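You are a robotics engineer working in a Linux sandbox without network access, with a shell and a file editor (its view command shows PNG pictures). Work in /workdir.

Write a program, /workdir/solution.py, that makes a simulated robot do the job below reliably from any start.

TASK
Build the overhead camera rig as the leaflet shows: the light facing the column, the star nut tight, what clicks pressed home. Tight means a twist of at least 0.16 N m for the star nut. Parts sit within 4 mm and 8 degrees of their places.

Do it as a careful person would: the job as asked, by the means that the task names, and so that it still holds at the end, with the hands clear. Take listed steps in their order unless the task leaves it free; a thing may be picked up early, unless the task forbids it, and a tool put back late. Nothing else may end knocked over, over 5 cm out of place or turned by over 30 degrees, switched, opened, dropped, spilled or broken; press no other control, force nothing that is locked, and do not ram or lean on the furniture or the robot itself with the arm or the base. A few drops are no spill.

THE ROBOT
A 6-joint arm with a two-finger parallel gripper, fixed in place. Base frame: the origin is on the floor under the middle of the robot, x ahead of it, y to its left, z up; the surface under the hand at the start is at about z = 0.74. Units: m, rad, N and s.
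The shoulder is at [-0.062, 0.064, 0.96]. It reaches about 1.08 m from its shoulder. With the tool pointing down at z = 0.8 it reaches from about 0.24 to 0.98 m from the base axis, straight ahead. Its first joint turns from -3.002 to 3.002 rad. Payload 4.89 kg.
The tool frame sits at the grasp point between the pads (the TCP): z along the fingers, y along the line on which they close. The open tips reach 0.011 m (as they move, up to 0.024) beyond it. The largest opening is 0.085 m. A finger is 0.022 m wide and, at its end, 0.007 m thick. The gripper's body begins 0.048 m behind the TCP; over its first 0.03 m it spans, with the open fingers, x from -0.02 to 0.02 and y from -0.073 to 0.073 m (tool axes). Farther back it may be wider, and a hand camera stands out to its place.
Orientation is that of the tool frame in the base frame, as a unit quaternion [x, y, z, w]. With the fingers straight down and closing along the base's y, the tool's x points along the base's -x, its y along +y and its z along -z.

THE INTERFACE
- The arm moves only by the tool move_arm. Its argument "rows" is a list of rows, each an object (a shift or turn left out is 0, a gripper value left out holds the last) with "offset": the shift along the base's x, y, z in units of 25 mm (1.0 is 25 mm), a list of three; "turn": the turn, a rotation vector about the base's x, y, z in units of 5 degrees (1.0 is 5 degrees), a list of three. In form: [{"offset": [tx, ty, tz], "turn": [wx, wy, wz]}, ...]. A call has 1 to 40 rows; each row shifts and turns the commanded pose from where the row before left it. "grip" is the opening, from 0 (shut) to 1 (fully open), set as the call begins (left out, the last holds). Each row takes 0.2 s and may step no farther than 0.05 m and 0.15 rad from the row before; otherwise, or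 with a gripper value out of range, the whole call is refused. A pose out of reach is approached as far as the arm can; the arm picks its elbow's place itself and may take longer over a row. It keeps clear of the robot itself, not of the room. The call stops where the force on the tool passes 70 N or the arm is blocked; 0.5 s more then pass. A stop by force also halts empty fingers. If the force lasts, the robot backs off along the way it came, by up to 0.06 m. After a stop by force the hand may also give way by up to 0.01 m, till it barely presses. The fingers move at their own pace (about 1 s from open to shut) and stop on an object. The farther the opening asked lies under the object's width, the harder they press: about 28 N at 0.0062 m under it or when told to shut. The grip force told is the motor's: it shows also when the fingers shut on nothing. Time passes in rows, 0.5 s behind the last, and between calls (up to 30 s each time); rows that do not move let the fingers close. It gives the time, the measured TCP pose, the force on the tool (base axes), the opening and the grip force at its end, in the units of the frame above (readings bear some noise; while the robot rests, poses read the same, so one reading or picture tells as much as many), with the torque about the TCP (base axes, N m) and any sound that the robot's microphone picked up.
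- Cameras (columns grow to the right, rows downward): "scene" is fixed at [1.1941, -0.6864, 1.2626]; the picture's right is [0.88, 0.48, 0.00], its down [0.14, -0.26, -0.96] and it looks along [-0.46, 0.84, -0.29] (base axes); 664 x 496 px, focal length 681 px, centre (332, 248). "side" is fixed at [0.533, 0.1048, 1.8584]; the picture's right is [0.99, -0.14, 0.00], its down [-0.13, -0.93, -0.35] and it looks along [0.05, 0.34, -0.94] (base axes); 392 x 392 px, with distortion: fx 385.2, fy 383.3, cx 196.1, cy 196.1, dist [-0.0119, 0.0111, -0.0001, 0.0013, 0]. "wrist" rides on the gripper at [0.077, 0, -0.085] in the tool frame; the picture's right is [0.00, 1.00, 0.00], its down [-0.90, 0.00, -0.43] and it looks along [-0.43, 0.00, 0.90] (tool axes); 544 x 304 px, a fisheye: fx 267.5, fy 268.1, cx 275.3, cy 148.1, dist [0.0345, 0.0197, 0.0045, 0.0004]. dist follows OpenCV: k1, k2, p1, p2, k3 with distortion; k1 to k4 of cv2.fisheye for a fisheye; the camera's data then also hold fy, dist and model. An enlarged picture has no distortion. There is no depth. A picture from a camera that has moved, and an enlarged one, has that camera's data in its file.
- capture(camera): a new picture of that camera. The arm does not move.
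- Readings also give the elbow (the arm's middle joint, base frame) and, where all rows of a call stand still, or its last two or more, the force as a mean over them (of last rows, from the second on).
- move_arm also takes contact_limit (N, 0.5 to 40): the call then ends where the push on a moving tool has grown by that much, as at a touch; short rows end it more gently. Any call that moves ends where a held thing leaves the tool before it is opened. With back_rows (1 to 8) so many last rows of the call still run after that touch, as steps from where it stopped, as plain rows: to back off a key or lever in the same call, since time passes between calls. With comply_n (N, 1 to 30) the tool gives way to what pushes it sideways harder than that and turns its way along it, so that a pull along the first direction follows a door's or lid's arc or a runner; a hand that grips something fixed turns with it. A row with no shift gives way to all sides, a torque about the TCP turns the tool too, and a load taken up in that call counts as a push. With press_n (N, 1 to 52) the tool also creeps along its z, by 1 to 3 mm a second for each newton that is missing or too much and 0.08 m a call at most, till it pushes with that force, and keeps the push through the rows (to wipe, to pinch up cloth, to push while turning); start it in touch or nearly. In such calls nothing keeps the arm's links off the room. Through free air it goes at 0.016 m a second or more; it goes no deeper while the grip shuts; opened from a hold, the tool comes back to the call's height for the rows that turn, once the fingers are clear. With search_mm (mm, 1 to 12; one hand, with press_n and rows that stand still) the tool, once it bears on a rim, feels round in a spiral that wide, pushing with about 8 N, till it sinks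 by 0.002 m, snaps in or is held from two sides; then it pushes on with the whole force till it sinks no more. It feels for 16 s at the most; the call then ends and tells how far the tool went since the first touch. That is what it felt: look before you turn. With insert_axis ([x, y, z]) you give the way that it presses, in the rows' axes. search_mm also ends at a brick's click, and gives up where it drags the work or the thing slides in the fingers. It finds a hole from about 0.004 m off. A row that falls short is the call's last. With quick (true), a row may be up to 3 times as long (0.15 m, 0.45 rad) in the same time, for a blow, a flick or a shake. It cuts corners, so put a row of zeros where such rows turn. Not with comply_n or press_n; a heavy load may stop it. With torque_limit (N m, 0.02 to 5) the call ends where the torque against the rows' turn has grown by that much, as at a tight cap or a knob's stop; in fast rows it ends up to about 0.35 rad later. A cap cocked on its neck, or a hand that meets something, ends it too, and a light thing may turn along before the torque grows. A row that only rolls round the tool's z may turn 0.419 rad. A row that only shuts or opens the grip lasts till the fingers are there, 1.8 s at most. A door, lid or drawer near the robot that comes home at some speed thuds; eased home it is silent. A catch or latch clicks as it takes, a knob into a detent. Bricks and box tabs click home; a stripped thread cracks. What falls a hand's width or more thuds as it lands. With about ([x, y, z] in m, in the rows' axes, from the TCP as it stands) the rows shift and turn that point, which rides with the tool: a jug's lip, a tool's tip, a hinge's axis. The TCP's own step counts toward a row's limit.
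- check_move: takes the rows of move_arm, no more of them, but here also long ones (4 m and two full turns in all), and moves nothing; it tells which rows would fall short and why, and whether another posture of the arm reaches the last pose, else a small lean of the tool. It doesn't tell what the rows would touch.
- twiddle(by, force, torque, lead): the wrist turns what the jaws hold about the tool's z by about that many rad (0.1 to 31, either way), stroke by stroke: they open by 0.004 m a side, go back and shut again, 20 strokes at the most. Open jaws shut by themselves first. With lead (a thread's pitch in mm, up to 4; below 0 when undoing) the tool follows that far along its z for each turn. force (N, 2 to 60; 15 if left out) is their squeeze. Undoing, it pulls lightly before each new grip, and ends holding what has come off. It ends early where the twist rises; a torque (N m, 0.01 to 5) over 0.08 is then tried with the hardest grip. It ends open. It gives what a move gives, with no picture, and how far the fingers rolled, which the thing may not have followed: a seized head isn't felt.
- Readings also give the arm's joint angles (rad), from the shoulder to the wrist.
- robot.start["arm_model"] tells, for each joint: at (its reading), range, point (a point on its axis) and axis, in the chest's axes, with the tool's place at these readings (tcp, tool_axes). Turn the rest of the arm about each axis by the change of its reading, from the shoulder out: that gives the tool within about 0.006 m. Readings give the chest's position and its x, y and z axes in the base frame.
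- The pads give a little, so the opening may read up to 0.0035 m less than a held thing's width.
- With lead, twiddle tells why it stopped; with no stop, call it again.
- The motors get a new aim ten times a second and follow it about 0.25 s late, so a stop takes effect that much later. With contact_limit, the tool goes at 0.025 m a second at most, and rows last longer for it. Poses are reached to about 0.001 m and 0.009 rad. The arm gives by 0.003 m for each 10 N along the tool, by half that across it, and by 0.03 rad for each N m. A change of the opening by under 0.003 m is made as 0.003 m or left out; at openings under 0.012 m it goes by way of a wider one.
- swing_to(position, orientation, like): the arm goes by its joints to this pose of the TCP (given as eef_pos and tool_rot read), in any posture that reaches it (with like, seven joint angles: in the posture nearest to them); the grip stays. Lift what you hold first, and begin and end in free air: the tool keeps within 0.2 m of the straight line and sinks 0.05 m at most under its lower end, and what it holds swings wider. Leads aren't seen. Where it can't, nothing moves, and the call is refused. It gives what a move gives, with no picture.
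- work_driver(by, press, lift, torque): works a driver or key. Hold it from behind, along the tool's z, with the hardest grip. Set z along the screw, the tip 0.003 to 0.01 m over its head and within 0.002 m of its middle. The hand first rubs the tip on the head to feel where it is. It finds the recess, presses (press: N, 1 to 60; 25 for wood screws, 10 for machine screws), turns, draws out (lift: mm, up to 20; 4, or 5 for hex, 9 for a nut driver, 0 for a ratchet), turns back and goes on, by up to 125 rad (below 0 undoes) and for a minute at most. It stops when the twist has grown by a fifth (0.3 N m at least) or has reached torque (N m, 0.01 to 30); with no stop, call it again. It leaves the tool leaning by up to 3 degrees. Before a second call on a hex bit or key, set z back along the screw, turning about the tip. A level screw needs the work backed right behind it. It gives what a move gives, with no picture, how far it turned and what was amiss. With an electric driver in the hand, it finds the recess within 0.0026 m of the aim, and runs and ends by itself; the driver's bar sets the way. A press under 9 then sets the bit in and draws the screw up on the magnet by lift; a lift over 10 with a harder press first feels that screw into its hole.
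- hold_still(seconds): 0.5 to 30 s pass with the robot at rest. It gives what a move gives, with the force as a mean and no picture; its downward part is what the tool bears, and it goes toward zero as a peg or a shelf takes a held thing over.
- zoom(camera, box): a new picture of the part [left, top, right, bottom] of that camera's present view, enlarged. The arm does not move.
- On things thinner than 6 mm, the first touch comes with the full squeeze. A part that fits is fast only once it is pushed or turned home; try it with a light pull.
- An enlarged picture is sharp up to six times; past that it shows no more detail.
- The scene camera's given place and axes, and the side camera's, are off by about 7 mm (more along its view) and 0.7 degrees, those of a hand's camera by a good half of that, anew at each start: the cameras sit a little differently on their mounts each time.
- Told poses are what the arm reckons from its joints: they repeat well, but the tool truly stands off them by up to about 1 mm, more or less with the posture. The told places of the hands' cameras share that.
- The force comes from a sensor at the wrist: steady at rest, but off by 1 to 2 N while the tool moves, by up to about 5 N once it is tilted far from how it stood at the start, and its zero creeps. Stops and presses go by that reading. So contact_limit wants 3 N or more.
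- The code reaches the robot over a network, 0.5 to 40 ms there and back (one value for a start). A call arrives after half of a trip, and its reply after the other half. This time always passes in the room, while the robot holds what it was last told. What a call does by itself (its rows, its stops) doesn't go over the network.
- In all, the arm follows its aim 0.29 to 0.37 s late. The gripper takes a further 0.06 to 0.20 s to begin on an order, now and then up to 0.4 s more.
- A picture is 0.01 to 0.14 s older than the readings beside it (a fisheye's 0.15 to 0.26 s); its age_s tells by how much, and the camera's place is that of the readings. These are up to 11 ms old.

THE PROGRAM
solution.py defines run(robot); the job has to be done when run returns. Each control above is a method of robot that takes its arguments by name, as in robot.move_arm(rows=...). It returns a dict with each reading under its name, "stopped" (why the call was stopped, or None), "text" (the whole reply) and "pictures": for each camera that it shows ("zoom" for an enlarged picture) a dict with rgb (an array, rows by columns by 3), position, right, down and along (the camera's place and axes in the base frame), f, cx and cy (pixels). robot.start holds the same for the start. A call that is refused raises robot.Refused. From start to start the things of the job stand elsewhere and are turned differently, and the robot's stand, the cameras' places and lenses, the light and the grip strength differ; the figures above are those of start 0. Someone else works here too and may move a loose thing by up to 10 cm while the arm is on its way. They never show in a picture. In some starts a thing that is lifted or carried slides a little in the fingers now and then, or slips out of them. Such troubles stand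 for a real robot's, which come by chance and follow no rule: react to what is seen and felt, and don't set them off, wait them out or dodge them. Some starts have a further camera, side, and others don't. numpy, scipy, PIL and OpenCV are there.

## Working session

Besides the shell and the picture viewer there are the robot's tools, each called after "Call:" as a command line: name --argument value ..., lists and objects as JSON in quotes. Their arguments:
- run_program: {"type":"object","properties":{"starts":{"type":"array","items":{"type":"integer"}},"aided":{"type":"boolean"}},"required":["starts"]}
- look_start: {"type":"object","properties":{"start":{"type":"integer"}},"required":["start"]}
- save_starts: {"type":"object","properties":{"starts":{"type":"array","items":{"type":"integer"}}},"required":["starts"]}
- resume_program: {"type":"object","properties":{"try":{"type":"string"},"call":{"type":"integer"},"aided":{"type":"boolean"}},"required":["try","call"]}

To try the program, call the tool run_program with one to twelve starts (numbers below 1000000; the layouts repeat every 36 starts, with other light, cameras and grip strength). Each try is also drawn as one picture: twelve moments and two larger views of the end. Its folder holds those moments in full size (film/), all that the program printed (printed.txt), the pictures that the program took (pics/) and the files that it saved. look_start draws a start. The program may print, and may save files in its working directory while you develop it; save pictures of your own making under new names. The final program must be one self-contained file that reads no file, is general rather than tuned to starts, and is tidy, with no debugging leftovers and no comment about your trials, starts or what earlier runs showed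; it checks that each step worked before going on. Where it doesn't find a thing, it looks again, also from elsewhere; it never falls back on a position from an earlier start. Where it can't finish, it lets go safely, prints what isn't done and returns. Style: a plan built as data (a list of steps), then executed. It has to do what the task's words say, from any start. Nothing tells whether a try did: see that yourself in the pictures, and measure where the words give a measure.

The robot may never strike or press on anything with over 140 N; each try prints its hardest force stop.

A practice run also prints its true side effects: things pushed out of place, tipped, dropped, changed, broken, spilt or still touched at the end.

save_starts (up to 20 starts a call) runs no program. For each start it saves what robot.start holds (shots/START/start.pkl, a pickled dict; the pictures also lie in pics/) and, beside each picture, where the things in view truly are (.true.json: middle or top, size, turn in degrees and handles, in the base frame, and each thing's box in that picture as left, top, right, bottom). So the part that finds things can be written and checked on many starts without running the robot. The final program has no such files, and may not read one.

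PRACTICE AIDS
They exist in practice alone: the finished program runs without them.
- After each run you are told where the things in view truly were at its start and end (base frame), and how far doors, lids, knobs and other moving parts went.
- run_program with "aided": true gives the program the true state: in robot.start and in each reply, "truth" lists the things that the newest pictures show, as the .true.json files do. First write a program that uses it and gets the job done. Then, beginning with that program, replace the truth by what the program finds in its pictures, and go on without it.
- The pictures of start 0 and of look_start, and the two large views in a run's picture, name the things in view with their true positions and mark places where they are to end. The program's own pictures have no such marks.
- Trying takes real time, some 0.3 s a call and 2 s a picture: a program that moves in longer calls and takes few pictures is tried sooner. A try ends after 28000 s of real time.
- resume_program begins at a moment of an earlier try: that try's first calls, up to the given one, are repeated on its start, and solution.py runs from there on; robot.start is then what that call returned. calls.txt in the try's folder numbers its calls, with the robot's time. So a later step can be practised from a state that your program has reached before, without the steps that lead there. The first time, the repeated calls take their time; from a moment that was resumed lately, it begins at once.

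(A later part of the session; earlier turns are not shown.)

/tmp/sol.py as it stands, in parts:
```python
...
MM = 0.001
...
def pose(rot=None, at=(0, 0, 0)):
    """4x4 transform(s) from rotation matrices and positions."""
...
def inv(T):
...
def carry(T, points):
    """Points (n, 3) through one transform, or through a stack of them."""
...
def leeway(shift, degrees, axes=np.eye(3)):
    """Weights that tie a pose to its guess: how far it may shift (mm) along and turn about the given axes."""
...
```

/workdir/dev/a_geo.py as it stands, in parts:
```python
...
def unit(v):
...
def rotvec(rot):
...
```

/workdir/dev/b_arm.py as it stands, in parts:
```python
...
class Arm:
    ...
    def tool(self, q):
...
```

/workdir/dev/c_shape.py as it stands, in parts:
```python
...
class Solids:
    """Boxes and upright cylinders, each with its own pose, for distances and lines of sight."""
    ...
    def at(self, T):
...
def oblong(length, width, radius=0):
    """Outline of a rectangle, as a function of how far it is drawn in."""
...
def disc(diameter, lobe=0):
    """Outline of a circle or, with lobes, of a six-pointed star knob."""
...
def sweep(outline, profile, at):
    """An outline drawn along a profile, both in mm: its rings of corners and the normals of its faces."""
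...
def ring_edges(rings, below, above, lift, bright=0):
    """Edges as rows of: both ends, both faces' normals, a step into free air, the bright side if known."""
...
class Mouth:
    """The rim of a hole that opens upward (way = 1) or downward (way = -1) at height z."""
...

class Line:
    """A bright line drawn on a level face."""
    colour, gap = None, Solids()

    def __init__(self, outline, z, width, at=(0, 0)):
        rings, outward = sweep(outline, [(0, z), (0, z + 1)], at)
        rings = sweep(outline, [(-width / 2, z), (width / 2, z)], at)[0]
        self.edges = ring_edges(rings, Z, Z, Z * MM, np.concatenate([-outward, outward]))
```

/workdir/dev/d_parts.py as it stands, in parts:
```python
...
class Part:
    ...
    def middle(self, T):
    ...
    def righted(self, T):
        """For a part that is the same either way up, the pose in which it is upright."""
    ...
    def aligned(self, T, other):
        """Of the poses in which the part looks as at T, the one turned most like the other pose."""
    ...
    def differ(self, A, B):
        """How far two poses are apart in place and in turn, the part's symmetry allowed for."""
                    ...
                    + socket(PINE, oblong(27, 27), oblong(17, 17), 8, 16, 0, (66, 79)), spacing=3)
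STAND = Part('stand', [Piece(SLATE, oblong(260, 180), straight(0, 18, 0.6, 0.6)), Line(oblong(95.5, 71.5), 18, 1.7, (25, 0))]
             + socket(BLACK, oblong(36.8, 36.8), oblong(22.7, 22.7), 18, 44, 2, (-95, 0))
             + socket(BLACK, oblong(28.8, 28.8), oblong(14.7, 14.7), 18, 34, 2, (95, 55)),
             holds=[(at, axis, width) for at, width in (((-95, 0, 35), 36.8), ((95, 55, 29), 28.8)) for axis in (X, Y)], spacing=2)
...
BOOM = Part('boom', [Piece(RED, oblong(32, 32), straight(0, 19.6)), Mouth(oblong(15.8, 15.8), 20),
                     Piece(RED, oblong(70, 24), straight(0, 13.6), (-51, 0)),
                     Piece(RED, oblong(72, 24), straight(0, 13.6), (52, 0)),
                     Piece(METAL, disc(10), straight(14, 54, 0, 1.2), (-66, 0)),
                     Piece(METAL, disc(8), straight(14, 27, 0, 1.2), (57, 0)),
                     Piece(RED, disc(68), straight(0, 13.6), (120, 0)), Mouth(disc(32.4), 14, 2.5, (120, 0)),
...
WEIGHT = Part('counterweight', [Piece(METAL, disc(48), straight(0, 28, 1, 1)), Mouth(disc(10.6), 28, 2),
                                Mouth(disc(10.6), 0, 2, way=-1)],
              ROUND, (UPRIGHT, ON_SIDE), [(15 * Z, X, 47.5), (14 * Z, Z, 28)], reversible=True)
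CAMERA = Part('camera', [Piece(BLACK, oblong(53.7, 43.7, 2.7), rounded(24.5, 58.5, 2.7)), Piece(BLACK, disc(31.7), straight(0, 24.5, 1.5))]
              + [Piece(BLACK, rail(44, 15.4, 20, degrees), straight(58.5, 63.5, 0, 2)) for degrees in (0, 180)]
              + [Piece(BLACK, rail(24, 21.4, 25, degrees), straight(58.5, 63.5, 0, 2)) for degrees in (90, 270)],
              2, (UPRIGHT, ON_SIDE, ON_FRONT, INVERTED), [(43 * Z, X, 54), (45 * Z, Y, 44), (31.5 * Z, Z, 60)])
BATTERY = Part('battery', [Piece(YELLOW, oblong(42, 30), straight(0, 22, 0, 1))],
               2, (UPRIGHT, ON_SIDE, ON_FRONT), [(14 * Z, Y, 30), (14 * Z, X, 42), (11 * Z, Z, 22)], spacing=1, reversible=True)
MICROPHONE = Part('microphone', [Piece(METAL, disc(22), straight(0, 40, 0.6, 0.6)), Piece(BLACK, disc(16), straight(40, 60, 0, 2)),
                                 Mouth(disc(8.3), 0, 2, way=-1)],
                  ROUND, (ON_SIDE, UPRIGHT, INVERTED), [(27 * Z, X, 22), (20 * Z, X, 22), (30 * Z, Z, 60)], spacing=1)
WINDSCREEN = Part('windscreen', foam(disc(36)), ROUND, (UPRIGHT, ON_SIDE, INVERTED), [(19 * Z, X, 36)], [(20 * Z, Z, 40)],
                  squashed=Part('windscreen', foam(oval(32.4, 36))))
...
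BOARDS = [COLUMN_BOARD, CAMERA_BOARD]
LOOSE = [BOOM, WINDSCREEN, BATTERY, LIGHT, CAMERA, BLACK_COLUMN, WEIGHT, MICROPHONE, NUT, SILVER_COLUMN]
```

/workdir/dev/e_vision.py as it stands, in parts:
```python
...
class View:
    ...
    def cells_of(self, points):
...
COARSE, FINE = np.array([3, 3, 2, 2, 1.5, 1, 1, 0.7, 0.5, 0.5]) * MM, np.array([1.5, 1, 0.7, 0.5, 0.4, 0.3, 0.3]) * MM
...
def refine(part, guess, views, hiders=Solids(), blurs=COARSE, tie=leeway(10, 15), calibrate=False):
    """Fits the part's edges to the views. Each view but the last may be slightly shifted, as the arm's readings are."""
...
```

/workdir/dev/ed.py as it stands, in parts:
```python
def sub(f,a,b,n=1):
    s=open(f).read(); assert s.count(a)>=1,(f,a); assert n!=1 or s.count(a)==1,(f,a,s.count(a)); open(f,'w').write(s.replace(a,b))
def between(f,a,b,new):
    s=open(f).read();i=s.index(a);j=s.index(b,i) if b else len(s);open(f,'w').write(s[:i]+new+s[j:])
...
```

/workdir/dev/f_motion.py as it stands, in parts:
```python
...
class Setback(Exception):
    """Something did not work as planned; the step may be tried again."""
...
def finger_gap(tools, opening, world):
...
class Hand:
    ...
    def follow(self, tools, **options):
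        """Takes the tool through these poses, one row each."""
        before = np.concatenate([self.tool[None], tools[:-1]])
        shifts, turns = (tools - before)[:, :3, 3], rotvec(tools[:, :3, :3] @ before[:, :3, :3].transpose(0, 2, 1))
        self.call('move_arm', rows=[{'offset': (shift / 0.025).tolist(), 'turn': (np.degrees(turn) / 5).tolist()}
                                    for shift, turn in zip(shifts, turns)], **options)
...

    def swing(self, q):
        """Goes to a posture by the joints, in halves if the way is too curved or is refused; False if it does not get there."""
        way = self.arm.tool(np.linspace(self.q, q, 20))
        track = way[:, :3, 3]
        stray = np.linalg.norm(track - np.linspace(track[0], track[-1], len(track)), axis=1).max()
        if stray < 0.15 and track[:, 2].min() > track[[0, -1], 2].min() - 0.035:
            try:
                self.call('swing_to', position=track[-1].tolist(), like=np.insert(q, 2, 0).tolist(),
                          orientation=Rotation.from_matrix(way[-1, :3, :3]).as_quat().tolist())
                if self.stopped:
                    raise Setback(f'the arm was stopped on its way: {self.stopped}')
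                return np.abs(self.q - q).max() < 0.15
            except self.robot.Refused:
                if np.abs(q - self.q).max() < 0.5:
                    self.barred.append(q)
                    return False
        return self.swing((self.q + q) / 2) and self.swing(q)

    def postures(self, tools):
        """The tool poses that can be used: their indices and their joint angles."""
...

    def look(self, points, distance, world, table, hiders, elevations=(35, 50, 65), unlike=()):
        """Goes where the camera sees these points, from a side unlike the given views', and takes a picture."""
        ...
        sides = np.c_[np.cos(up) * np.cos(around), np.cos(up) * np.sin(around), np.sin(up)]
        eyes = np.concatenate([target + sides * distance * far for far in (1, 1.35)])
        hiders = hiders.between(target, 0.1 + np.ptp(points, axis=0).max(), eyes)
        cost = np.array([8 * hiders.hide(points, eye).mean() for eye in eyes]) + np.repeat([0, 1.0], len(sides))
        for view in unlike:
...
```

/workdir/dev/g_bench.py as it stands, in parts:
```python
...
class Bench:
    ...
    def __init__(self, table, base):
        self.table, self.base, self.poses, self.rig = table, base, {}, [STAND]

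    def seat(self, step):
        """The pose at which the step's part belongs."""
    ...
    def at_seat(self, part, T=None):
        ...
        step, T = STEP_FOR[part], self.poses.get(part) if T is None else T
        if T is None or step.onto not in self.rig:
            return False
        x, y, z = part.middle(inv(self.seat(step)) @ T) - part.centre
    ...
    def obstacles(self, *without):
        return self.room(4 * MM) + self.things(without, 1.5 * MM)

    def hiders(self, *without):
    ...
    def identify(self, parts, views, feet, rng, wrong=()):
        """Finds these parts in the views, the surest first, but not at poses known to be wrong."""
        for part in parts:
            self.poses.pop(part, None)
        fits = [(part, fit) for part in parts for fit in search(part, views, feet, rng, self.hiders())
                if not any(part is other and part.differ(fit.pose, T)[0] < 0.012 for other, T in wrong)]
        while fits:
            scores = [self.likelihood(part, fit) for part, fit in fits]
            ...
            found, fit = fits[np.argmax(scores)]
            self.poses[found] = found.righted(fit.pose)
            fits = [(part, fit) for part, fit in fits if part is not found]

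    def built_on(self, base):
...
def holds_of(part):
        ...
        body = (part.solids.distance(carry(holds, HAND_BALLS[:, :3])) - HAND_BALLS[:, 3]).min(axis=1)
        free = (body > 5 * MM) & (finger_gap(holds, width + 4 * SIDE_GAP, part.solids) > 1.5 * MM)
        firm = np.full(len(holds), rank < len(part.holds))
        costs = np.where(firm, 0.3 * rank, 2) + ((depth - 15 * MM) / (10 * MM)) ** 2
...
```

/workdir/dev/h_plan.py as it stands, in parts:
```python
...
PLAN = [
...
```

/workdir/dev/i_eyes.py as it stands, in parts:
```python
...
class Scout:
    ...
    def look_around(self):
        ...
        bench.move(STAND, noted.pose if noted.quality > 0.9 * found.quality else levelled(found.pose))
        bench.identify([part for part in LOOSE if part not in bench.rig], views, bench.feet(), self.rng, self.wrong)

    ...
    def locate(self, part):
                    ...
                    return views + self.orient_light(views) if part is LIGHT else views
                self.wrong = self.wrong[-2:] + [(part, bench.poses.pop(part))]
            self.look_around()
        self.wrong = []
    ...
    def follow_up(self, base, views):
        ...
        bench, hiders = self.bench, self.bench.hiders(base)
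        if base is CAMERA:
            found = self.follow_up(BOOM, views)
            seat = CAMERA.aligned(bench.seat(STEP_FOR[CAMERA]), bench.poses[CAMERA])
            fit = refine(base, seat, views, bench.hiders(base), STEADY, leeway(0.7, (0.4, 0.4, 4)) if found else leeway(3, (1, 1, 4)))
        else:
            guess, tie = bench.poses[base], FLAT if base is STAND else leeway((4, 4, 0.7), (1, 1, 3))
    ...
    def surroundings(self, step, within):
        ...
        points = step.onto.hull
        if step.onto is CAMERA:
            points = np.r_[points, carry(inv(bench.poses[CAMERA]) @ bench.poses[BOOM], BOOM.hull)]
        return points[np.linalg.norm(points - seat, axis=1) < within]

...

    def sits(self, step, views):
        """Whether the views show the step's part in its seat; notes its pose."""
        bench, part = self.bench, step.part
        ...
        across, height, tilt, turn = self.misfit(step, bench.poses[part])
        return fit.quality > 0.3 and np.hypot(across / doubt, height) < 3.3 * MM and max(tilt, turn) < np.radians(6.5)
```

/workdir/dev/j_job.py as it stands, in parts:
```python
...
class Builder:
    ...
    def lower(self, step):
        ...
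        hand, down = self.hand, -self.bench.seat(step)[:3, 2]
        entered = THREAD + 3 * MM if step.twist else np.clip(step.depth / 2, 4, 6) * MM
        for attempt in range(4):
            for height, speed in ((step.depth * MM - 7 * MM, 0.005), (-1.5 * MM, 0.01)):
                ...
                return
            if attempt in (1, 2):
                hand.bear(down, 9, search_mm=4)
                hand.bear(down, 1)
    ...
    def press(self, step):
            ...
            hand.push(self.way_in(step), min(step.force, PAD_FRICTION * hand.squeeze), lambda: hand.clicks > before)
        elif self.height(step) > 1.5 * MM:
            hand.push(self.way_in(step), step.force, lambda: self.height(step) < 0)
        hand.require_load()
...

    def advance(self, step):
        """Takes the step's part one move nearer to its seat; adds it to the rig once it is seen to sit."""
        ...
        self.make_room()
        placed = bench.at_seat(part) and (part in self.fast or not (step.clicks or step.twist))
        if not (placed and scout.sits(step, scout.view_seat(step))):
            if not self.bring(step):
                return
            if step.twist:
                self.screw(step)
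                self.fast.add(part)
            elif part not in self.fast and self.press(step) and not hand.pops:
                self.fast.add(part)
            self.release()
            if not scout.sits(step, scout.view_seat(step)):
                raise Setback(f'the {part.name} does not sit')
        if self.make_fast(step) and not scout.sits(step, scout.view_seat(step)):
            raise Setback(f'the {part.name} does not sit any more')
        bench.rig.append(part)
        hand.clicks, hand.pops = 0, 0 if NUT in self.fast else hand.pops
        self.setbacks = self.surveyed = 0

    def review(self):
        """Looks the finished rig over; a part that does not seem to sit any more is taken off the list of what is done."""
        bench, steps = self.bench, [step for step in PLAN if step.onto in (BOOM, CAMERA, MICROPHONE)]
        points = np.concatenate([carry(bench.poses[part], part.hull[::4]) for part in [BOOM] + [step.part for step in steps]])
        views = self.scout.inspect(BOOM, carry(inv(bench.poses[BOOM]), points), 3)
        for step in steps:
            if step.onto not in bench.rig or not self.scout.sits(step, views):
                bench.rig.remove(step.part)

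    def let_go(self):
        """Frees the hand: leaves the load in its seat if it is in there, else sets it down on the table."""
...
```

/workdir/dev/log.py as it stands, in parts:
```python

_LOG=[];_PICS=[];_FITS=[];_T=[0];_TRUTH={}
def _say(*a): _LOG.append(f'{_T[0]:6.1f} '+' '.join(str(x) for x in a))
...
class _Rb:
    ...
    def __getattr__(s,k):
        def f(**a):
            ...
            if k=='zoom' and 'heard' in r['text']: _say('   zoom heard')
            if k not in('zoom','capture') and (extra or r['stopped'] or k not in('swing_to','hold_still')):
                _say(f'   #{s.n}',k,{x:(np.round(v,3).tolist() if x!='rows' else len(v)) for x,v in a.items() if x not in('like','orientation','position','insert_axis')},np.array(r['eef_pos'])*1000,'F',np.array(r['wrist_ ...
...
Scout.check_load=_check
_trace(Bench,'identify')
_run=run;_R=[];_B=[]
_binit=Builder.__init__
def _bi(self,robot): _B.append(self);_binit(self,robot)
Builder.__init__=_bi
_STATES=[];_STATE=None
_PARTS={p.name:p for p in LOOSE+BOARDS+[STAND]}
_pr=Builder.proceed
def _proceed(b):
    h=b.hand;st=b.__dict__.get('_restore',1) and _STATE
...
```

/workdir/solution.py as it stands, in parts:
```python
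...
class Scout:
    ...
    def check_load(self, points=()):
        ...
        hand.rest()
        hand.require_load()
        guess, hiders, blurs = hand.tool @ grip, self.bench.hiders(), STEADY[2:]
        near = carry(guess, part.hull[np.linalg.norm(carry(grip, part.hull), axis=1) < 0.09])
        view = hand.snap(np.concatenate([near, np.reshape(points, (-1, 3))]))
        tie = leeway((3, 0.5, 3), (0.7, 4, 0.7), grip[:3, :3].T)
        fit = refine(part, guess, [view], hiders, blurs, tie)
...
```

```bash
cd /workdir && cat > dev/q.py <<'E'
from rl import *
S=[]
for d in ('runs/033_start1','runs/033_start7','runs/033_start12','runs/033_start0','runs/033_start3','runs/033_start16'):
    D,view,eye=loadrun(d);fs=[f for f in D['fits'] if f['part']=='microphone' and len(f['views'])==2 and f['pose'][2,3]>.9][:2]
    for f in fs:
        V=[view(i) for i in f['views']];T=refine(MICROPHONE,f['pose'],V,blurs=FINE).pose
        zs=np.arange(8,18,.2)
        for v in V:
            e=(inv(T)@v.camera)[:3,3];a=np.arctan2(e[1],e[0])+np.linspace(-.9,.9,15)
            pts=np.array([[11*np.cos(b),11*np.sin(b),z] for z in zs for b in a])*MM
            g=v.rgb[v.cells_of(carry(T,pts))].mean(-1).reshape(len(zs),-1).mean(1)
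            if g.max()-np.median(g)>10: print(d,zs[g.argmax()].round(1),g.max().round(),np.median(g).round(),round((g>(g.max()+np.median(g))/2).sum()*.2,1))
E
python3 dev/q.py; sed -n '/^class View/,/^def refine/p' dev/e_vision.py
```

```text
runs/033_start1 15.8 137.0 107.0 2.6
runs/033_start1 14.8 173.0 84.0 0.6
runs/033_start1 14.2 156.0 85.0 0.8
runs/033_start1 14.8 134.0 87.0 1.0
runs/033_start7 13.8 136.0 92.0 0.8
runs/033_start7 14.8 115.0 79.0 1.4
runs/033_start7 13.6 110.0 84.0 1.6
runs/033_start7 14.8 154.0 78.0 0.6
runs/033_start12 14.8 193.0 142.0 1.4
runs/033_start12 14.8 234.0 127.0 0.6
runs/033_start12 15.0 159.0 105.0 1.4
runs/033_start12 14.8 232.0 119.0 0.6
runs/033_start0 14.6 165.0 124.0 2.2
runs/033_start0 14.8 199.0 115.0 0.6
runs/033_start0 14.2 158.0 103.0 0.8
runs/033_start0 14.8 207.0 89.0 0.6
runs/033_start3 14.4 158.0 114.0 1.2
runs/033_start3 14.8 204.0 111.0 0.6
runs/033_start3 13.8 152.0 109.0 1.0
runs/033_start3 14.8 231.0 94.0 0.6
runs/033_start16 14.8 154.0 120.0 2.6
runs/033_start16 14.8 227.0 122.0 0.4
runs/033_start16 13.8 157.0 112.0 1.0
runs/033_start16 14.8 233.0 89.0 0.6
class View:
    """An enlarged picture of the hand camera, and the maps that are read from it."""
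    HEADINGS = 8

    def __init__(self, picture, eye, opening):
        self.picture, self.eye, self.rgb, self.told = picture, eye, picture['rgb'], camera_pose(picture)
        self.f, self.centre = picture['f'], np.array([picture['cx'], picture['cy']]) - 0.5
        self.size = np.array(self.rgb.shape[1::-1])
        self.clear = np.ones(self.rgb.shape[:2], np.uint8)
        balls = finger_balls(opening)
        centres = carry(inv(nudged(eye.mount, eye.error)), balls[:, :3])
        for spot, radius in zip(self.project(centres), (balls[:, 3] + 3 * MM) * self.f / centres[:, 2]):
            cv2.circle(self.clear, (int(spot[0]), int(spot[1])), int(radius), 0, -1)
        self.clear[:4] = self.clear[-4:] = self.clear[:, :4] = self.clear[:, -4:] = 0

    @property
    def camera(self):
        return nudged(self.told, self.eye.error)

    @cached_property
    def shade(self):
        return cv2.GaussianBlur(1.5 * np.log(self.rgb.astype(np.float32) + 60), (0, 0), 1.0)

    @cached_property
    def colours(self):
        return colour_maps(self.rgb, self.eye.cast)

    @cached_property
    def edge_distances(self):
        """For each heading of an edge, every pixel's distance to the nearest such edge."""
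        dx, dy = ((cv2.Sobel(self.shade, cv2.CV_32F, *order) * 1000 / 8).astype(np.int16) for order in ((1, 0), (0, 1)))
        strength = np.hypot(dx, dy)
        channel = strength.argmax(axis=-1)[..., None]
        dx, dy = (np.take_along_axis(d, channel, -1)[..., 0] for d in (dx, dy))
        floor = max(16, 3 * np.median(strength.max(axis=-1)))
        edges = cv2.Canny(dx, dy, floor, 1.8 * floor, L2gradient=True) > 0
        heading = np.arctan2(-dx.astype(np.float32), dy) / np.pi * self.HEADINGS
        maps = []
        for k in range(self.HEADINGS):
            near = np.abs((heading - k + self.HEADINGS / 2) % self.HEADINGS - self.HEADINGS / 2) < 1
            maps.append(np.minimum(cv2.distanceTransform(np.uint8(~(edges & near)), cv2.DIST_L2, 3), 255))
        return np.array(maps, np.uint8)

    def project(self, points):
        """Pixels of points given in the camera's axes."""
        return points[..., :2] / np.maximum(points[..., 2:], 0.01) * self.f + self.centre.astype(points.dtype)

    def cells(self, spots):
        """Rows and columns of pixels; what lies outside the picture falls on its border."""
        return (np.clip(spots[..., 1] + 0.5, 0, self.size[1] - 1).astype(np.intp),
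                np.clip(spots[..., 0] + 0.5, 0, self.size[0] - 1).astype(np.intp))

    def cells_of(self, points):
        return self.cells(self.project(carry(inv(self.camera), points)))

    def nearest_edges(self, points, tangents, bright, blur):
        """Looks across each model edge (camera axes) for the picture's edge: its pixel, its normal, how good it is."""
        spots = self.project(points)
        along = unit(self.project(points + tangents * 1e-4) - spots)
        across = along[:, ::-1] * (1, -1)
        sigma = np.maximum(blur * self.f / points[:, 2:], 0.8)
        steps = np.arange(-int(2.5 * sigma.mean()) - 3, int(2.5 * sigma.mean()) + 4)
        grid = spots[:, None] + steps[:, None] * across[:, None]
        profile = sum(cv2.remap(self.shade, (grid + k * along[:, None]).astype(np.float32), None, cv2.INTER_LINEAR,
                                borderMode=cv2.BORDER_REPLICATE) for k in (-2, 0, 2)) / 3
        slope = (profile[:, 2:] - profile[:, :-2]) / 2
        sign = np.sign(((self.project(points + bright * 1e-4) - spots) * across).sum(axis=1, keepdims=True))
        slope = np.where(sign != 0, np.maximum(sign * slope.sum(axis=-1), 0), np.linalg.norm(slope, axis=-1))
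        before, peak, after = slope[:, :-2], slope[:, 1:-1], slope[:, 2:]
        offset = steps[2:-2] + np.clip((before - after) / (2 * (before - 2 * peak + after) - 1e-9), -1, 1)
        strength = ((peak > before) & (peak >= after)) * peak ** 2 / (peak ** 2 + (0.03 * max(1, blur / MM)) ** 2)
        worth = strength * np.exp(-0.5 * (offset / sigma) ** 2)
        best = np.arange(len(spots)), worth.argmax(axis=1)
        return spots + offset[best][:, None] * across, across, worth[best]


def likeness(part, poses, views, blur):
    """How well each of many poses explains the views' edges, within `blur`, and their colours (0 to 1)."""
    edge_sum, colour_sum, edge_count, colour_count = np.zeros((4, len(poses)))
    n = part.SKETCH_EDGES
    for view in views:
        relative = (inv(view.camera) @ poses).astype(np.float32)
        middles = part.middle(relative)
        margin = part.radius * view.f / np.maximum(middles[:, 2:], 0.05) / 2
        framed = np.flatnonzero((np.abs(view.project(middles) - view.size / 2) < view.size / 2 + margin).all(axis=1))
        for chunk in np.array_split(framed, 1 + len(framed) // 2000) if len(framed) else ():
            points, colours = part.sketches(inv(relative[chunk])[:, :3, 3])
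            spots = view.project(carry(relative[chunk], points))
            along = spots[:, n:2 * n] - spots[:, :n]
            heading = np.rint(np.arctan2(along[..., 1], along[..., 0]) * (view.HEADINGS / np.pi)).astype(np.intp) % view.HEADINGS
            cells = view.cells(spots[:, :n])
            off = view.edge_distances[(heading, *cells)] * (middles[chunk, 2:] / view.f / blur).astype(np.float32)
            clear = view.clear[cells]
            edge_sum[chunk] += (np.exp(-0.5 * off * off) * clear).sum(axis=1)
            edge_count[chunk] += clear.sum(axis=1)
            cells = view.cells(spots[:, 2 * n:])
            clear = view.clear[cells]
            colour_sum[chunk] += (view.colours[(colours, *cells)] * clear).sum(axis=1) / 255
            colour_count[chunk] += clear.sum(axis=1)
    return edge_sum / (edge_count + 0.4 * n) * colour_sum / (colour_count + 2)


def matches(part, T, view, shift, blur, hiders):
    """The part's edge points that show in a view, with the picture's edges near them."""
    camera = nudged(view.camera, np.r_[shift, 0, 0, 0])
    relative = inv(camera) @ T
    seen, outline = part.seen_edges(inv(relative)[:3, 3])
    keep = np.flatnonzero(view.clear[view.cells(view.project(carry(relative, part.points[seen])))])
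    keep = keep[::1 + len(keep) // 350]
    keep = keep[~hiders.hide(carry(T, part.points[seen[keep]] + part.lift[seen[keep]]), camera[:3, 3])]
    if len(keep) < 12:
        return None
    seen, rot = seen[keep], relative[:3, :3]
    points, tangents = carry(relative, part.points[seen]), part.tangents[seen] @ rot.T
    spots, across, worth = view.nearest_edges(points, tangents, part.bright[seen] @ rot.T, blur)
    planes = unit(np.c_[across, -(across * (spots - view.centre)).sum(axis=1) / view.f])
    weight = np.where(outline[keep], 1, 0.5) * np.linalg.norm(np.cross(tangents, unit(points)), axis=1)
    by_part = np.c_[planes @ rot, np.cross(part.points[seen], planes @ rot)]
    return (planes * points).sum(axis=1), by_part, -np.c_[planes, np.cross(points, planes)], worth, weight


def colour_match(part, T, views, hiders):
    agree = total = 0
    for view in views:
        seen, facing = part.seen_skin((inv(T) @ view.camera)[:3, 3])
        points = carry(T, part.skin[seen] + part.normals[seen] * 0.2 * MM)
        cells = view.cells_of(points)
        weight = facing * view.clear[cells] * ~hiders.hide(points, view.camera[:3, 3])
        agree, total = agree + weight @ view.colours[(part.colours[seen], *cells)] / 255, total + weight.sum()
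    return agree / (total + 1)


Fit = namedtuple('Fit', 'pose quality shown', defaults=[0])  # shown: how many edge points were in view
COARSE, FINE = np.array([3, 3, 2, 2, 1.5, 1, 1, 0.7, 0.5, 0.5]) * MM, np.array([1.5, 1, 0.7, 0.5, 0.4, 0.3, 0.3]) * MM


def leeway(shift, degrees, axes=np.eye(3)):
    """Weights that tie a pose to its guess: how far it may shift (mm) along and turn about the given axes."""
    turn = np.kron(np.eye(2), axes)
    return turn @ np.diag(np.r_[np.ones(3) * shift * MM, np.radians(np.ones(3) * degrees)] ** -2) @ turn.T


FLAT = leeway((30, 30, 0.3), (0.1, 0.1, 5))


def refine(part, guess, views, hiders=Solids(), blurs=COARSE, tie=leeway(10, 15), calibrate=False):
```

```bash
cd /workdir/dev && python3 - <<'E'
from ed import *
between(C,'class Line:',None,'''class Line:
    """A bright line drawn on a face, between the two points of a profile."""
    colour, gap = None, Solids()

    def __init__(self, outline, profile, at=(0, 0)):
        rings, faces = sweep(outline, profile, at)
        self.edges = ring_edges(rings, faces, faces, faces * MM, unit(rings[::-1] - rings))
''')
sub(D,"Line(oblong(95.5, 71.5), 18, 1.7, (25, 0))]","\n                       Line(oblong(95.5, 71.5), [(-0.85, 18), (0.85, 18)], (25, 0))]")
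sub(D,"0.6, 0.6)), \n","0.6, 0.6)),\n")
sub(D,"Mouth(disc(8.3), 0, 2, way=-1)],","Mouth(disc(8.3), 0, 2, way=-1), Line(disc(22), [(0, 14.4), (0, 15.2)])],")
# holds: nothing wider between the pads
sub(G,"""        free = (body > 5 * MM) & (finger_gap(holds, width + 4 * SIDE_GAP, part.solids) > 1.5 * MM)
""","""        shut, wide = (finger_gap(holds, opening, part.solids) for opening in (width + 2 * MM, width + 4 * SIDE_GAP))
        free = (body > 5 * MM) & (shut > 0) & (wide > 1.5 * MM)
""")
# swing by rows
between(F,"    def swing(self, q):","    def postures(",'''    def swing(self, q):
        """Goes to a posture with all joints moving evenly; False if it does not get there."""
        way = self.arm.tool(np.linspace(self.q, q, 21))
        distances = np.linalg.norm(np.diff(way[:, :3, 3], axis=0), axis=1)
        angles = np.linalg.norm(rotvec(way[1:, :3, :3] @ way[:-1, :3, :3].transpose(0, 2, 1)), axis=1)
        count = int(np.ceil(20 * max(distances.max() / 0.042, angles.max() / 0.13)))
        for part in np.array_split(np.linspace(self.q, q, count + 2)[1:], 1 + count // 36):
            rows = np.cumsum([0.3, 0.7] + [1] * (len(part) - 2) + [0.7, 0.3] if len(part) > 1 else [1])
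            self.follow(self.arm.tool(self.q + np.outer(rows / rows[-1], part[-1] - self.q)))
            if self.load:
                self.require_load()
            if self.stopped or np.abs(self.q - part[-1]).max() > 0.15:
                self.barred.append(self.q + 0.12 * unit(q - self.q))
                return False
        return True

''')
E
cat > q.py <<'E'
from lib import *
for p in LOOSE+[STAND]:
    h=holds_of(p);print(p.name,len(h.costs),{round(w*1000):int((h.widths==w).sum()) for w in np.unique(h.widths)})
E
python3 q.py; git -C /workdir status 2>/dev/null | head -1; cat a_geo.py head.py
```

```text
boom 366 {8: 48, 10: 136, 24: 78, 32: 104}
windscreen 112 {36: 104, 40: 8}
battery 304 {22: 96, 30: 104, 42: 104}
light 494 {14: 152, 20: 174, 56: 168}
camera 208 {44: 104, 54: 104}
black column 170 {22: 170}
counterweight 112 {28: 8, 48: 104}
microphone 216 {22: 208, 60: 8}
star nut 240 {20: 32, 33: 104, 34: 104}
silver column 192 {22: 192}
stand 197 {29: 58, 37: 139}
# ---------------------------------------------------------------- geometry

MM = 0.001
X, Y, Z = np.eye(3)


def unit(v):
    v = np.asarray(v, float)
    return v / (np.linalg.norm(v, axis=-1, keepdims=True) + 1e-12)


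def pose(rot=None, at=(0, 0, 0)):
    """4x4 transform(s) from rotation matrices and positions."""
    rot, at = np.eye(3) if rot is None else np.asarray(rot), np.asarray(at, float)
    T = np.zeros(np.broadcast_shapes(rot.shape[:-2], at.shape[:-1]) + (4, 4))
    T[..., :3, :3], T[..., :3, 3], T[..., 3, 3] = rot, at, 1
    return T


def spin(axis, angle):
    """Rotation matrix (or matrices) about an axis."""
    vec = np.asarray(angle, float)[..., None] * np.asarray(axis, float)
    size = np.linalg.norm(vec, axis=-1)[..., None, None]
    cross = np.cross(np.eye(3), vec[..., None, :])
    return np.eye(3) + np.sinc(size / np.pi) * cross + np.sinc(size / 2 / np.pi) ** 2 / 2 * cross @ cross


def turned(axis, degrees):
    return pose(spin(axis, np.radians(degrees)))


def shifted(T, offset):
    T = np.array(T)
    T[..., :3, 3] += offset
    return T


def inv(T):
    rot = np.swapaxes(T[..., :3, :3], -1, -2)
    return pose(rot, -np.einsum('...ij,...j->...i', rot, T[..., :3, 3]))


def carry(T, points):
    """Points (n, 3) through one transform, or through a stack of them."""
    return points @ np.swapaxes(T[..., :3, :3], -1, -2) + T[..., None, :3, 3]


def rotvec(rot):
    return Rotation.from_matrix(rot).as_rotvec()


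def nudged(T, step):
    """T moved by a small step (shift, turn) given in its own axes."""
    return T @ pose(Rotation.from_rotvec(step[3:]).as_matrix(), step[:3])


def apart(A, B):
    """Distance and angle between two poses."""
    return np.linalg.norm(A[:3, 3] - B[:3, 3]), np.linalg.norm(rotvec(A[:3, :3] @ B[:3, :3].T))


def frame(z, x_hint):
    """Rotation with the given z axis and its x axis as near the hint as it can be."""
    z = unit(z)
    x = unit(x_hint - z * np.sum(z * x_hint, axis=-1, keepdims=True))
    return np.stack(np.broadcast_arrays(x, np.cross(z, x), z), axis=-1)


def grid(xs, ys, zs):
    return np.stack(np.meshgrid(xs, ys, zs), axis=-1).reshape(-1, 3)


def ramp(values, low, high):
    return np.clip((values - low) / (high - low), 0, 1)


def angle_between(a, b):
    return np.arccos(np.clip(np.sum(unit(a) * unit(b), axis=-1), -1, 1))

"""Builds the overhead camera rig: finds each part with the hand camera, seats it, and checks that it sits."""
import re
from collections import namedtuple
from copy import copy
from functools import cache, cached_property

import cv2
import numpy as np
from scipy.spatial.transform import Rotation
```

```bash
cd /workdir/dev && python3 - <<'E'
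from ed import *
between(F,"    def swing(self, q):","    def postures(",'''    def swing(self, q):
        """Goes to a posture with all joints moving evenly; False if the arm will not go that way."""
        way = self.arm.tool(np.linspace(self.q, q, 21))
        shifts, turns = steps_between(way)
        count = int(np.ceil(20 * max(np.linalg.norm(shifts, axis=1).max() / 0.04, np.linalg.norm(turns, axis=1).max() / 0.12)))
        for leg in np.array_split(np.linspace(self.q, q, count + 3)[1:], 1 + count // 36):
            paces = np.cumsum([0.3, 0.7] + [1] * (len(leg) - 2) + [0.7, 0.3])
            self.follow(self.arm.tool(self.q + np.outer(paces / paces[-1], leg[-1] - self.q)))
            if self.load:
                self.require_load()
            if self.stopped or np.abs(self.q - leg[-1]).max() > 0.1:
                self.barred.append(self.q + 0.12 * unit(q - self.q))
                if re.search('force|blocked', self.stopped or ''):
                    raise Setback(f'the arm was stopped on its way: {self.stopped}')
                return False
        return True

''')
sub(F,"""        before = np.concatenate([self.tool[None], tools[:-1]])
        shifts, turns = (tools - before)[:, :3, 3], rotvec(tools[:, :3, :3] @ before[:, :3, :3].transpose(0, 2, 1))
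""","""        shifts, turns = steps_between(np.concatenate([self.tool[None], tools]))
""")
sub(A,"def frame(z, x_hint):",'''def steps_between(poses):
    """The shifts and turns that lead from each pose to the next."""
    return np.diff(poses[:, :3, 3], axis=0), rotvec(poses[1:, :3, :3] @ poses[:-1, :3, :3].transpose(0, 2, 1))


def frame(z, x_hint):''')
# look: steeper and farther as a last resort
sub(F,"elevations=(35, 50, 65), unlike=()","elevations=(35, 50, 65, 80), unlike=()")
sub(F,"for far in (1, 1.35)])","for far in (1, 1.35, 1.9)])")
sub(F,"np.repeat([0, 1.0], len(sides))","np.add.outer([0, 1, 3], 1.5 * (up > max(1.3, up.min() + 0.6))).ravel()")
# ghosts
sub(G,"""        self.table, self.base, self.poses, self.rig = table, base, {}, [STAND]
""","""        self.table, self.base, self.poses, self.rig = table, base, {}, [STAND]
        self.last_seen = {}  # of parts that have been lost sight of; the hand keeps clear of these places
""")
sub(G,"""        if T is None or step.onto not in self.rig:
""","""        if T is None or not (step.onto in self.rig or self.at_seat(step.onto)):
""")
sub(G,"""        return self.room(4 * MM) + self.things(without, 1.5 * MM)
""","""        lost = (part.solids.at(T) for part, T in self.last_seen.items())
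        return sum(lost, self.room(4 * MM) + self.things(without, 1.5 * MM))
""")
sub(G,"""        for part in parts:
            self.poses.pop(part, None)
        fits = [(part, fit) for part in parts for fit in search(part, views, feet, rng, self.hiders())
                if not any(part is other and part.differ(fit.pose, T)[0] < 0.012 for other, T in wrong)]
""","""        self.last_seen.update({part: self.poses.pop(part) for part in parts if part in self.poses})
        fits = [(part, fit) for part in parts for fit in search(part, views, feet, rng, self.hiders())]
        fits += [(step.part, refine(step.part, self.seat(step), views, self.hiders(), tie=leeway(2, 3)))
                 for step in PLAN if step.part in parts and step.onto in self.poses]
        fits = [(part, fit) for part, fit in fits
                if not any(part is other and part.differ(fit.pose, T)[0] < 0.012 for other, T in wrong)]
""")
sub(G,"""            self.poses[found] = found.righted(fit.pose)
""","""            self.poses[found] = found.righted(fit.pose)
            self.last_seen.pop(found, None)
""")
sub(I,"""                self.wrong = self.wrong[-2:] + [(part, bench.poses.pop(part))]
""","""                bench.last_seen[part] = bench.poses.pop(part)
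                self.wrong = self.wrong[-2:] + [(part, bench.last_seen[part])]
""")
sub(I,"[part for part in LOOSE if part not in bench.rig], views","[part for part in LOOSE if part not in bench.built_on(STAND)], views")
sub(I,"""        if base is CAMERA:
            found = self.follow_up(BOOM, views)
            seat = CAMERA.aligned(bench.seat(STEP_FOR[CAMERA]), bench.poses[CAMERA])
            fit = refine(base, seat, views, bench.hiders(base), STEADY, leeway(0.7, (0.4, 0.4, 4)) if found else leeway(3, (1, 1, 4)))
""","""        if base in (CAMERA, MICROPHONE):
            tie = leeway(0.7, (0.4, 0.4, 4)) if self.follow_up(BOOM, views) else leeway((3, 3, 0.7), (1, 1, 4))
            fit = refine(base, base.aligned(bench.seat(STEP_FOR[base]), bench.poses[base]), views, bench.hiders(base), STEADY, tie)
""")
sub(I,"""        if step.onto is CAMERA:
            points = np.r_[points, carry(inv(bench.poses[CAMERA]) @ bench.poses[BOOM], BOOM.hull)]
""","""        if step.onto in (CAMERA, MICROPHONE):
            points = np.r_[points, carry(inv(bench.poses[step.onto]) @ bench.poses[BOOM], BOOM.hull)]
""")
E
grep -n "rig" j_job.py | head -30
```

```text
192:        """Tries the column with a light pull at the nut; if a joint of it has let go, sets it upright and presses it home."""
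194:        weight = sum(step.weight for step in PLAN if step.part in bench.rig or bench.at_seat(step.part))
271:        """Draws the stand clear of the wall, if the rig cannot be built where it is."""
283:            now, there = bench.poses[STAND], reach(hand, STAND, goal, 0, bench.obstacles(*bench.rig))
294:        loose = [other for other in bench.poses if other in LOOSE and other not in [part, *bench.rig]]
345:        """Takes the step's part one move nearer to its seat; adds it to the rig once it is seen to sit."""
349:                bench.rig = [member for member in bench.rig if member not in bench.built_on(step.onto)]
366:        bench.rig.append(part)
371:        """Looks the finished rig over; a part that does not seem to sit any more is taken off the list of what is done."""
376:            if step.onto not in bench.rig or not self.scout.sits(step, views):
377:                bench.rig.remove(step.part)
401:        return [step for step in PLAN if step.part not in self.bench.rig]
```

```bash
cd /workdir/dev && python3 - <<'E'
from ed import *
sub(I,'''    def sits(self, step, views):
        """Whether the views show the step's part in its seat; notes its pose."""''','''    def sits(self, step, views, proven=False):
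        """Whether the views show the step's part in its seat; notes its pose. For a proven part only a clear misfit counts."""''')
sub(I,"""        return fit.quality > 0.3 and np.hypot(across / doubt, height) < 3.3 * MM and max(tilt, turn) < np.radians(6.5)""",
"""        error = max(np.hypot(across / doubt, height) / (3.3 * MM), max(tilt, turn) / np.radians(6.5), 0.3 / max(fit.quality, 0.01))
        return error < (1.6 if proven else 1)""")
between(J,"        placed = bench.at_seat(part)","        bench.rig.append(part)","""        placed = bench.at_seat(part) and (part in self.fast or not (step.clicks or step.twist))
        if not (placed and self.seated(step)):
            if not self.bring(step):
                return
            if step.twist:
                self.screw(step)
                self.fast.add(part)
            elif part not in self.fast and self.press(step) and not hand.pops:
                self.fast.add(part)
            self.release()
            if part.squashed:
                self.tamp(step)
            if not self.seated(step):
                raise Setback(f'the {part.name} does not sit')
        if self.make_fast(step) and not self.seated(step):
            raise Setback(f'the {part.name} does not sit any more')
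""")
sub(J,"""    def advance(self, step):""","""    def seated(self, step):
        return self.scout.sits(step, self.scout.view_seat(step), step.clicks and step.part in self.fast)

    def advance(self, step):""")
between(J,"    def review(self):","    def let_go(",'''    def review(self):
        """Looks over what tops the finished rig; a part that does not sit any more is taken off the list of what is done."""
        bench, steps = self.bench, [STEP_FOR[part] for part in (WEIGHT, BATTERY, WINDSCREEN)]
        points = np.concatenate([carry(bench.poses[part], part.hull[::4]) for part in bench.built_on(BOOM)])
        views = self.scout.inspect(BOOM, carry(inv(bench.poses[BOOM]), points), 3)
        for step in steps:
            if not self.scout.sits(step, views, proven=True):
                bench.rig.remove(step.part)

''')
sub(J,"""        entered = THREAD + 3 * MM if step.twist else np.clip(step.depth / 2, 4, 6) * MM
""","""        entered = THREAD + 3 * MM if step.twist else (step.depth - 8 if step.part.squashed else np.clip(step.depth / 2, 4, 6)) * MM
""")
sub(J,"""            if attempt in (1, 2):
""","""            if attempt in (1, 2) and not step.part.squashed:
""")
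sub(J,"""        elif self.height(step) > 1.5 * MM:
            hand.push""","""        elif self.height(step) > 1.5 * MM and not step.part.squashed:
            hand.push""")
sub(L,"""if k not in('zoom','capture') and (extra or r['stopped'] or k not in('swing_to','hold_still')):""","""extra=[l for l in extra if not l.startswith('stops so far')]
            if k not in('zoom','capture') and (extra or r['stopped'] or (k not in('swing_to','hold_still') and not _sw[0])):""")
sub(L,"_LOG=[];","_sw=[0];_LOG=[];")
sub(L,"_trace(Bench,'identify')","""_trace(Bench,'identify')
_swing=Hand.swing
def _sg(self,q):
    _sw[0]=1
    try: r=_swing(self,q)
    finally: _sw[0]=0
    if not r: _say('   SHORT',self.q,q)
    return r
Hand.swing=_sg""")
E
cd /workdir; cat > dev/q.py <<'E'
from rl import *
import types
def mk(d,k):
    D,view,eye=loadrun(d);st=D['states'][k]
    s=st['start'];s={**s,'pictures':{n:{**p,'rgb':np.full(p['rgb'],128,np.uint8)} for n,p in s['pictures'].items()}}
    h=Hand(types.SimpleNamespace(start=s));P={p.name:p for p in LOOSE+BOARDS+[STAND]}
    b=Bench(st['table'],h.arm.base);b.poses={P[k]:T for k,T in st['poses'].items()};b.rig=[P[k] for k in st['rig']]
    h.q=st['q'];h.tool=h.arm.tool(h.q);h.width=st['width'];h.eye.mount,h.eye.error,h.eye.cast=st['eye']
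    return h,b,D,view
if __name__=='__main__':
  for d,k in (('runs/033_start1',14),('runs/033_start12',13)):
    h,b,D,view=mk(d,k);I=inv(b.table)
    print({p.name[:4]:(p.middle(I@T)*1000).round().tolist() for p,T in b.poses.items()},(I@h.tool)[:3,3]*1000,h.width,h.gap(h.q,b.obstacles()))
    h.width=.085
    def travel(q,w,t):
        e=h.way_out(q,w);r=h.route(q if e is None else e,w,t);print(' try',(I@h.arm.tool(q)@h.eye.mount)[:3,3]*1000,h.gap(q,w),r is not None);return r is not None
    h.travel=travel;h.rest=lambda:0;h.snap=lambda p:'ok'
    print(h.look(carry(b.poses[WINDSCREEN],WINDSCREEN.hull[::3]),.17,b.obstacles(),b.table,b.hiders(WINDSCREEN)))
E
python3 dev/q.py; dev/ln.sh runs/033_start1 660 712
```

```text
{'colu': [-298.0, -162.0, 8.0], 'came': [40.0, -120.0, 197.0], 'stan': [16.0, -120.0, 22.0], 'blac': [-77.0, -102.0, 77.0], 'silv': [-78.0, -103.0, 165.0], 'boom': [-44.0, -106.0, 204.0], 'star': [-77.0, -103.0, 210.0], 'coun': [-142.0, -89.0, 208.0], 'ligh': [402.0, -138.0, 19.0], 'batt': [41.0, -119.0, 235.0], 'micr': [-20.0, -111.0, 222.0], 'wind': [-19.0, -110.0, 250.0]} [ -37.73 -119.27  319.61] 0.0852 0.03599999999999999
 try [  51.1  -128.55  404.15] 0.03599999999999999 True
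ok
{'stan': [-1.0, -114.0, 22.0], 'colu': [-306.0, -163.0, 8.0], 'came': [23.0, -114.0, 197.0], 'ligh': [355.0, -102.0, 19.0], 'blac': [-95.0, -121.0, 76.0], 'silv': [-96.0, -121.0, 163.0], 'boom': [-61.0, -118.0, 204.0], 'star': [-90.0, -121.0, 209.0], 'coun': [-161.0, -124.0, 209.0], 'batt': [24.0, -113.0, 235.0], 'micr': [-38.0, -117.0, 221.0], 'wind': [-14.0, -104.0, 258.0]} [ -19.11 -119.23  318.46] 0.0848 0.024417239911998644
 try [-78.4  -73.75 412.74] 0.025286525079885748 True
ok
1110.6 fit 123 microphone [125] q=0 n=0 moved [-0 0 0.] [-0 -0 0.] at [676.09 543.18 961.76] tilt 1.5
1112.9 > lower windscreen #757
1115.5 #758 {10,cl: 4} [673.7 546.3 1023.7] F [-1.4 -0.1 3.] w 0.0324 3.3 
1116.9 #759 {9,cl: 4} [673.4 546.5 1020.] F [-2.1 0.8 -0.1] w 0.0324 3.5 STOP4 
1118.6 #760 {7,cl: 5} [673.2 546.6 1016.4] F [-2.3 1.2 0.4] w 0.0324 2.3 STOP6 
1122.8 #761 {4,press_n: 9.0,search_mm: 4} [672.5 548.2 994.] F [-2.6 1.5 -0.3] w 0.032 1.5 stopped in row 4: the held thing left the tool the tool went since the first touch: [-0.0005,0.0019,-0.0172]
1124.3 #762 {4,press_n: 1.0} [672.4 548.4 992.8] F [-3 1.8 1.2] w 0.0316 1.2 
1124.3 height -16.3 0 0
1124.3 > press windscreen #762
1124.3 height -0 0 0
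1127.3 #764 {5} [640.4 575 1027.2] F [-2.5 1.2 -0.7] w 0.0496 0.1 heard: thud
1135.1 fit 124 microphone [126,127] q=0.36 n=88 moved [0 -0 0.] [0 -0 -0.] at [677.02 542.5 961.51] tilt 2.0
1135.1 follow microphone True [0.93 -0.68 -0.25]
1135.1 fit 125 windscreen [126,127] q=0 n=210 moved [0.4 0.62 -1.68] [0.91 -0.3 -1.16] at [678.09 542.27 990.06] tilt 2.7
1135.1 sits False [1.06 -1.69 1 0.01]
1135.1 ! Setback in advance the windscreen does not sit
1135.1 = state 14 call 772
1135.1 > advance windscreen #772
1143 fit 126 microphone [128,129] q=0.51 n=146 moved [-0 -0 -0.] [-0 0 -0.] at [675.75 543.03 961.13] tilt 1.5
1143 follow microphone True [-1.27 0.53 -0.38]
1148.6 fit 127 microphone [130,131] q=0.54 n=125 moved [0 0 0.] [-0 0 -0.] at [676.09 542.54 961.5] tilt 1.6
1148.6 follow microphone True [0.34 -0.49 0.37]
1148.6 fit 128 windscreen [130,131] q=0.03 n=216 moved [-1.06 1.07 1.01] [-0.91 0.25 -0.66] at [675.51 542.95 992.74] tilt 1.2
1148.6 sits False [22.17 -3.59 23.08 1.91]
1148.6 > locate windscreen #785
1155.7 fit 129 windscreen [132,133] q=0.07 n=193 moved [2.95 -0.9 -0.21] [6.46 -6.09 -3.77] at [689.17 523.27 985.77] tilt 31.4
1155.7 fit 130 windscreen [132,133] q=0.08 n=182 moved [0.04 0.33 -0.77] [0.18 -1.04 0.11] at [706.06 535.28 973.23] tilt 23.3
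1155.7 > look_around #791
1181.4 fit 131 stand [134,135,136,137,138,139,140] q=0.55 n=1013 moved [-0.45 -0.25 -0.18] [0.03 -0 0.04] at [694.74 510.68 762.04] tilt 0.0
1181.4 > identify #814
1181.4 poses {colu: [443,703,748],came: [712,494,937],stan: [695,511,762],blac: [641,589,817],silv: [641,588,905],boom: [663,563,944],star: [641,588,950],coun: [605,644,948],batt: [714,493,975],micr: 
1181.4 ! Setback in locate there is no way to see the windscreen
1181.4 ! Setback in advance there is no way to see the windscreen
1181.4 = state 15 call 814
1181.4 > advance windscreen #814
1198.5 fit 132 microphone [141,142] q=0.50 n=396 moved [-0 0 0.] [0 -0 -0.] at [675.74 543.74 961.48] tilt 1.7
1198.5 follow microphone True [0.13 1.57 0.15]
1198.5 > locate windscreen #820
1198.5 ! Setback in locate there is no way to see the windscreen
1198.5 ! Setback in advance there is no way to see the windscreen
1198.5 = state 16 call 820
1198.5 > look_around #820
```

```bash
cd /workdir; cp dev/q.py dev/off.py; sed -i "/^if __name__/,\$d" dev/off.py; sed -i "s/('runs\/033_start1',14),('runs\/033_start12',13)/('runs\/033_start1',15),('runs\/033_start12',14)/" dev/q.py; python3 dev/q.py; cat > dev/q.py <<'E'
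from off import *
# re-judge the windscreen with the new models
for d in ('runs/033_start3','runs/033_start7','runs/033_start0','runs/033_start16'):
    D,view,eye=loadrun(d)
    k=[i for i,s in enumerate(D['states']) if 'microphone' in s['rig']][0]
    h,b,D,view=mk(d,k);sc=Scout(h,b)
    for i,f in enumerate(D['fits']):
        if f['part']=='windscreen' and f['pose'][2,3]>.95 and len(f['views'])>1:
            V=[view(j) for j in f['views']];r=sc.sits(STEP_FOR[WINDSCREEN],V);print(d,i,r,np.array(sc.misfit(STEP_FOR[WINDSCREEN],b.poses[WINDSCREEN]))*(1e3,1e3,57,57),MICROPHONE.middle(b.poses[MICROPHONE])*1000)
            if i>150: break
    for i,f in enumerate(D['fits']):
        if f['part']=='microphone' and d[-1]=='7' and i in(146,149,155):
            V=[view(j) for j in f['views']];r=sc.sits(STEP_FOR[MICROPHONE],V);print(d,i,'mic',r,np.array(sc.misfit(STEP_FOR[MICROPHONE],b.poses[MICROPHONE]))*(1e3,1e3,57,57))
E
python3 dev/q.py
```

```text
{'colu': [-298.0, -162.0, 8.0], 'came': [40.0, -120.0, 197.0], 'stan': [15.0, -120.0, 22.0], 'blac': [-78.0, -103.0, 77.0], 'silv': [-78.0, -104.0, 165.0], 'boom': [-44.0, -106.0, 204.0], 'star': [-78.0, -104.0, 210.0], 'coun': [-142.0, -90.0, 208.0], 'batt': [41.0, -119.0, 235.0], 'micr': [-20.0, -112.0, 221.0], 'ligh': [402.0, -138.0, 18.0], 'wind': [12.0, 3.0, 20.0]} [-457.46 -256.29  396.67] 0.0852 0.03599999999999999
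 try [ 130.25 -167.37  267.05] 0.02563404023008569 True
ok
{'stan': [-1.0, -113.0, 22.0], 'colu': [-306.0, -163.0, 8.0], 'came': [23.0, -113.0, 197.0], 'blac': [-96.0, -121.0, 77.0], 'silv': [-96.0, -120.0, 163.0], 'boom': [-62.0, -118.0, 205.0], 'star': [-90.0, -120.0, 209.0], 'coun': [-161.0, -124.0, 209.0], 'batt': [24.0, -113.0, 235.0], 'micr': [-37.0, -117.0, 222.0], 'ligh': [354.0, -103.0, 19.0], 'wind': [-39.0, -1.0, 19.0]} [ 478.07 -260.11  382.76] 0.0848 0.03599999999999999
 try [ 147.83 -187.54  204.59] 0.02105938612559613 True
ok
runs/033_start3 113 True [1.41 0.81 0.72 0.  ] [543.22 513.49 961.64]
runs/033_start3 116 True [0.17 1.42 0.58 0.  ] [542.91 514.33 960.66]
runs/033_start3 117 True [0.73 0.83 0.86 0.  ] [542.56 515.07 961.18]
runs/033_start3 118 True [0.78 0.74 0.9  0.  ] [542.54 515.09 961.27]
runs/033_start3 119 True [0.09 1.03 0.49 0.  ] [543.13 514.55 961.01]
runs/033_start3 122 True [ 0.48 -0.04  0.19  0.  ] [543.46 515.54 960.77]
runs/033_start3 125 True [0.06 0.34 0.41 0.  ] [542.69 514.94 960.63]
runs/033_start3 126 True [0.67 0.34 0.66 0.  ] [543.48 514.49 960.36]
runs/033_start3 127 True [3.02 0.15 0.74 0.  ] [545.41 512.97 960.47]
runs/033_start3 128 True [ 0.2  -0.2   0.45  0.  ] [543.36 514.95 961.13]
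runs/033_start7 121 True [0.43 0.85 0.75 0.  ] [521.96 541.79 961.19]
runs/033_start7 146 mic True [ 0.33 -0.28  1.38  0.01]
runs/033_start7 149 mic True [ 0.98 -0.21  1.09  0.01]
runs/033_start7 155 mic True [ 0.55 -0.1   1.35  0.01]
runs/033_start0 105 True [0.92 0.55 0.34 0.  ] [598.43 501.82 962.02]
runs/033_start16 116 True [0.63 1.39 0.79 0.  ] [519.79 473.13 960.53]
```

```bash
cd /workdir/dev && python3 - <<'E'
from ed import *
sub(J,"""            hand.require_load()
            if self.height(step) < entered:
""","""            hand.require_load()
            if step.part.squashed:
                self.scout.check_load()
            if self.height(step) < entered:
""")
E
cd .. && dev/mk.sh dev/log.py && python3 -c "import ast;ast.parse(open('solution.py').read())"
```

```text
2321 solution.py
```

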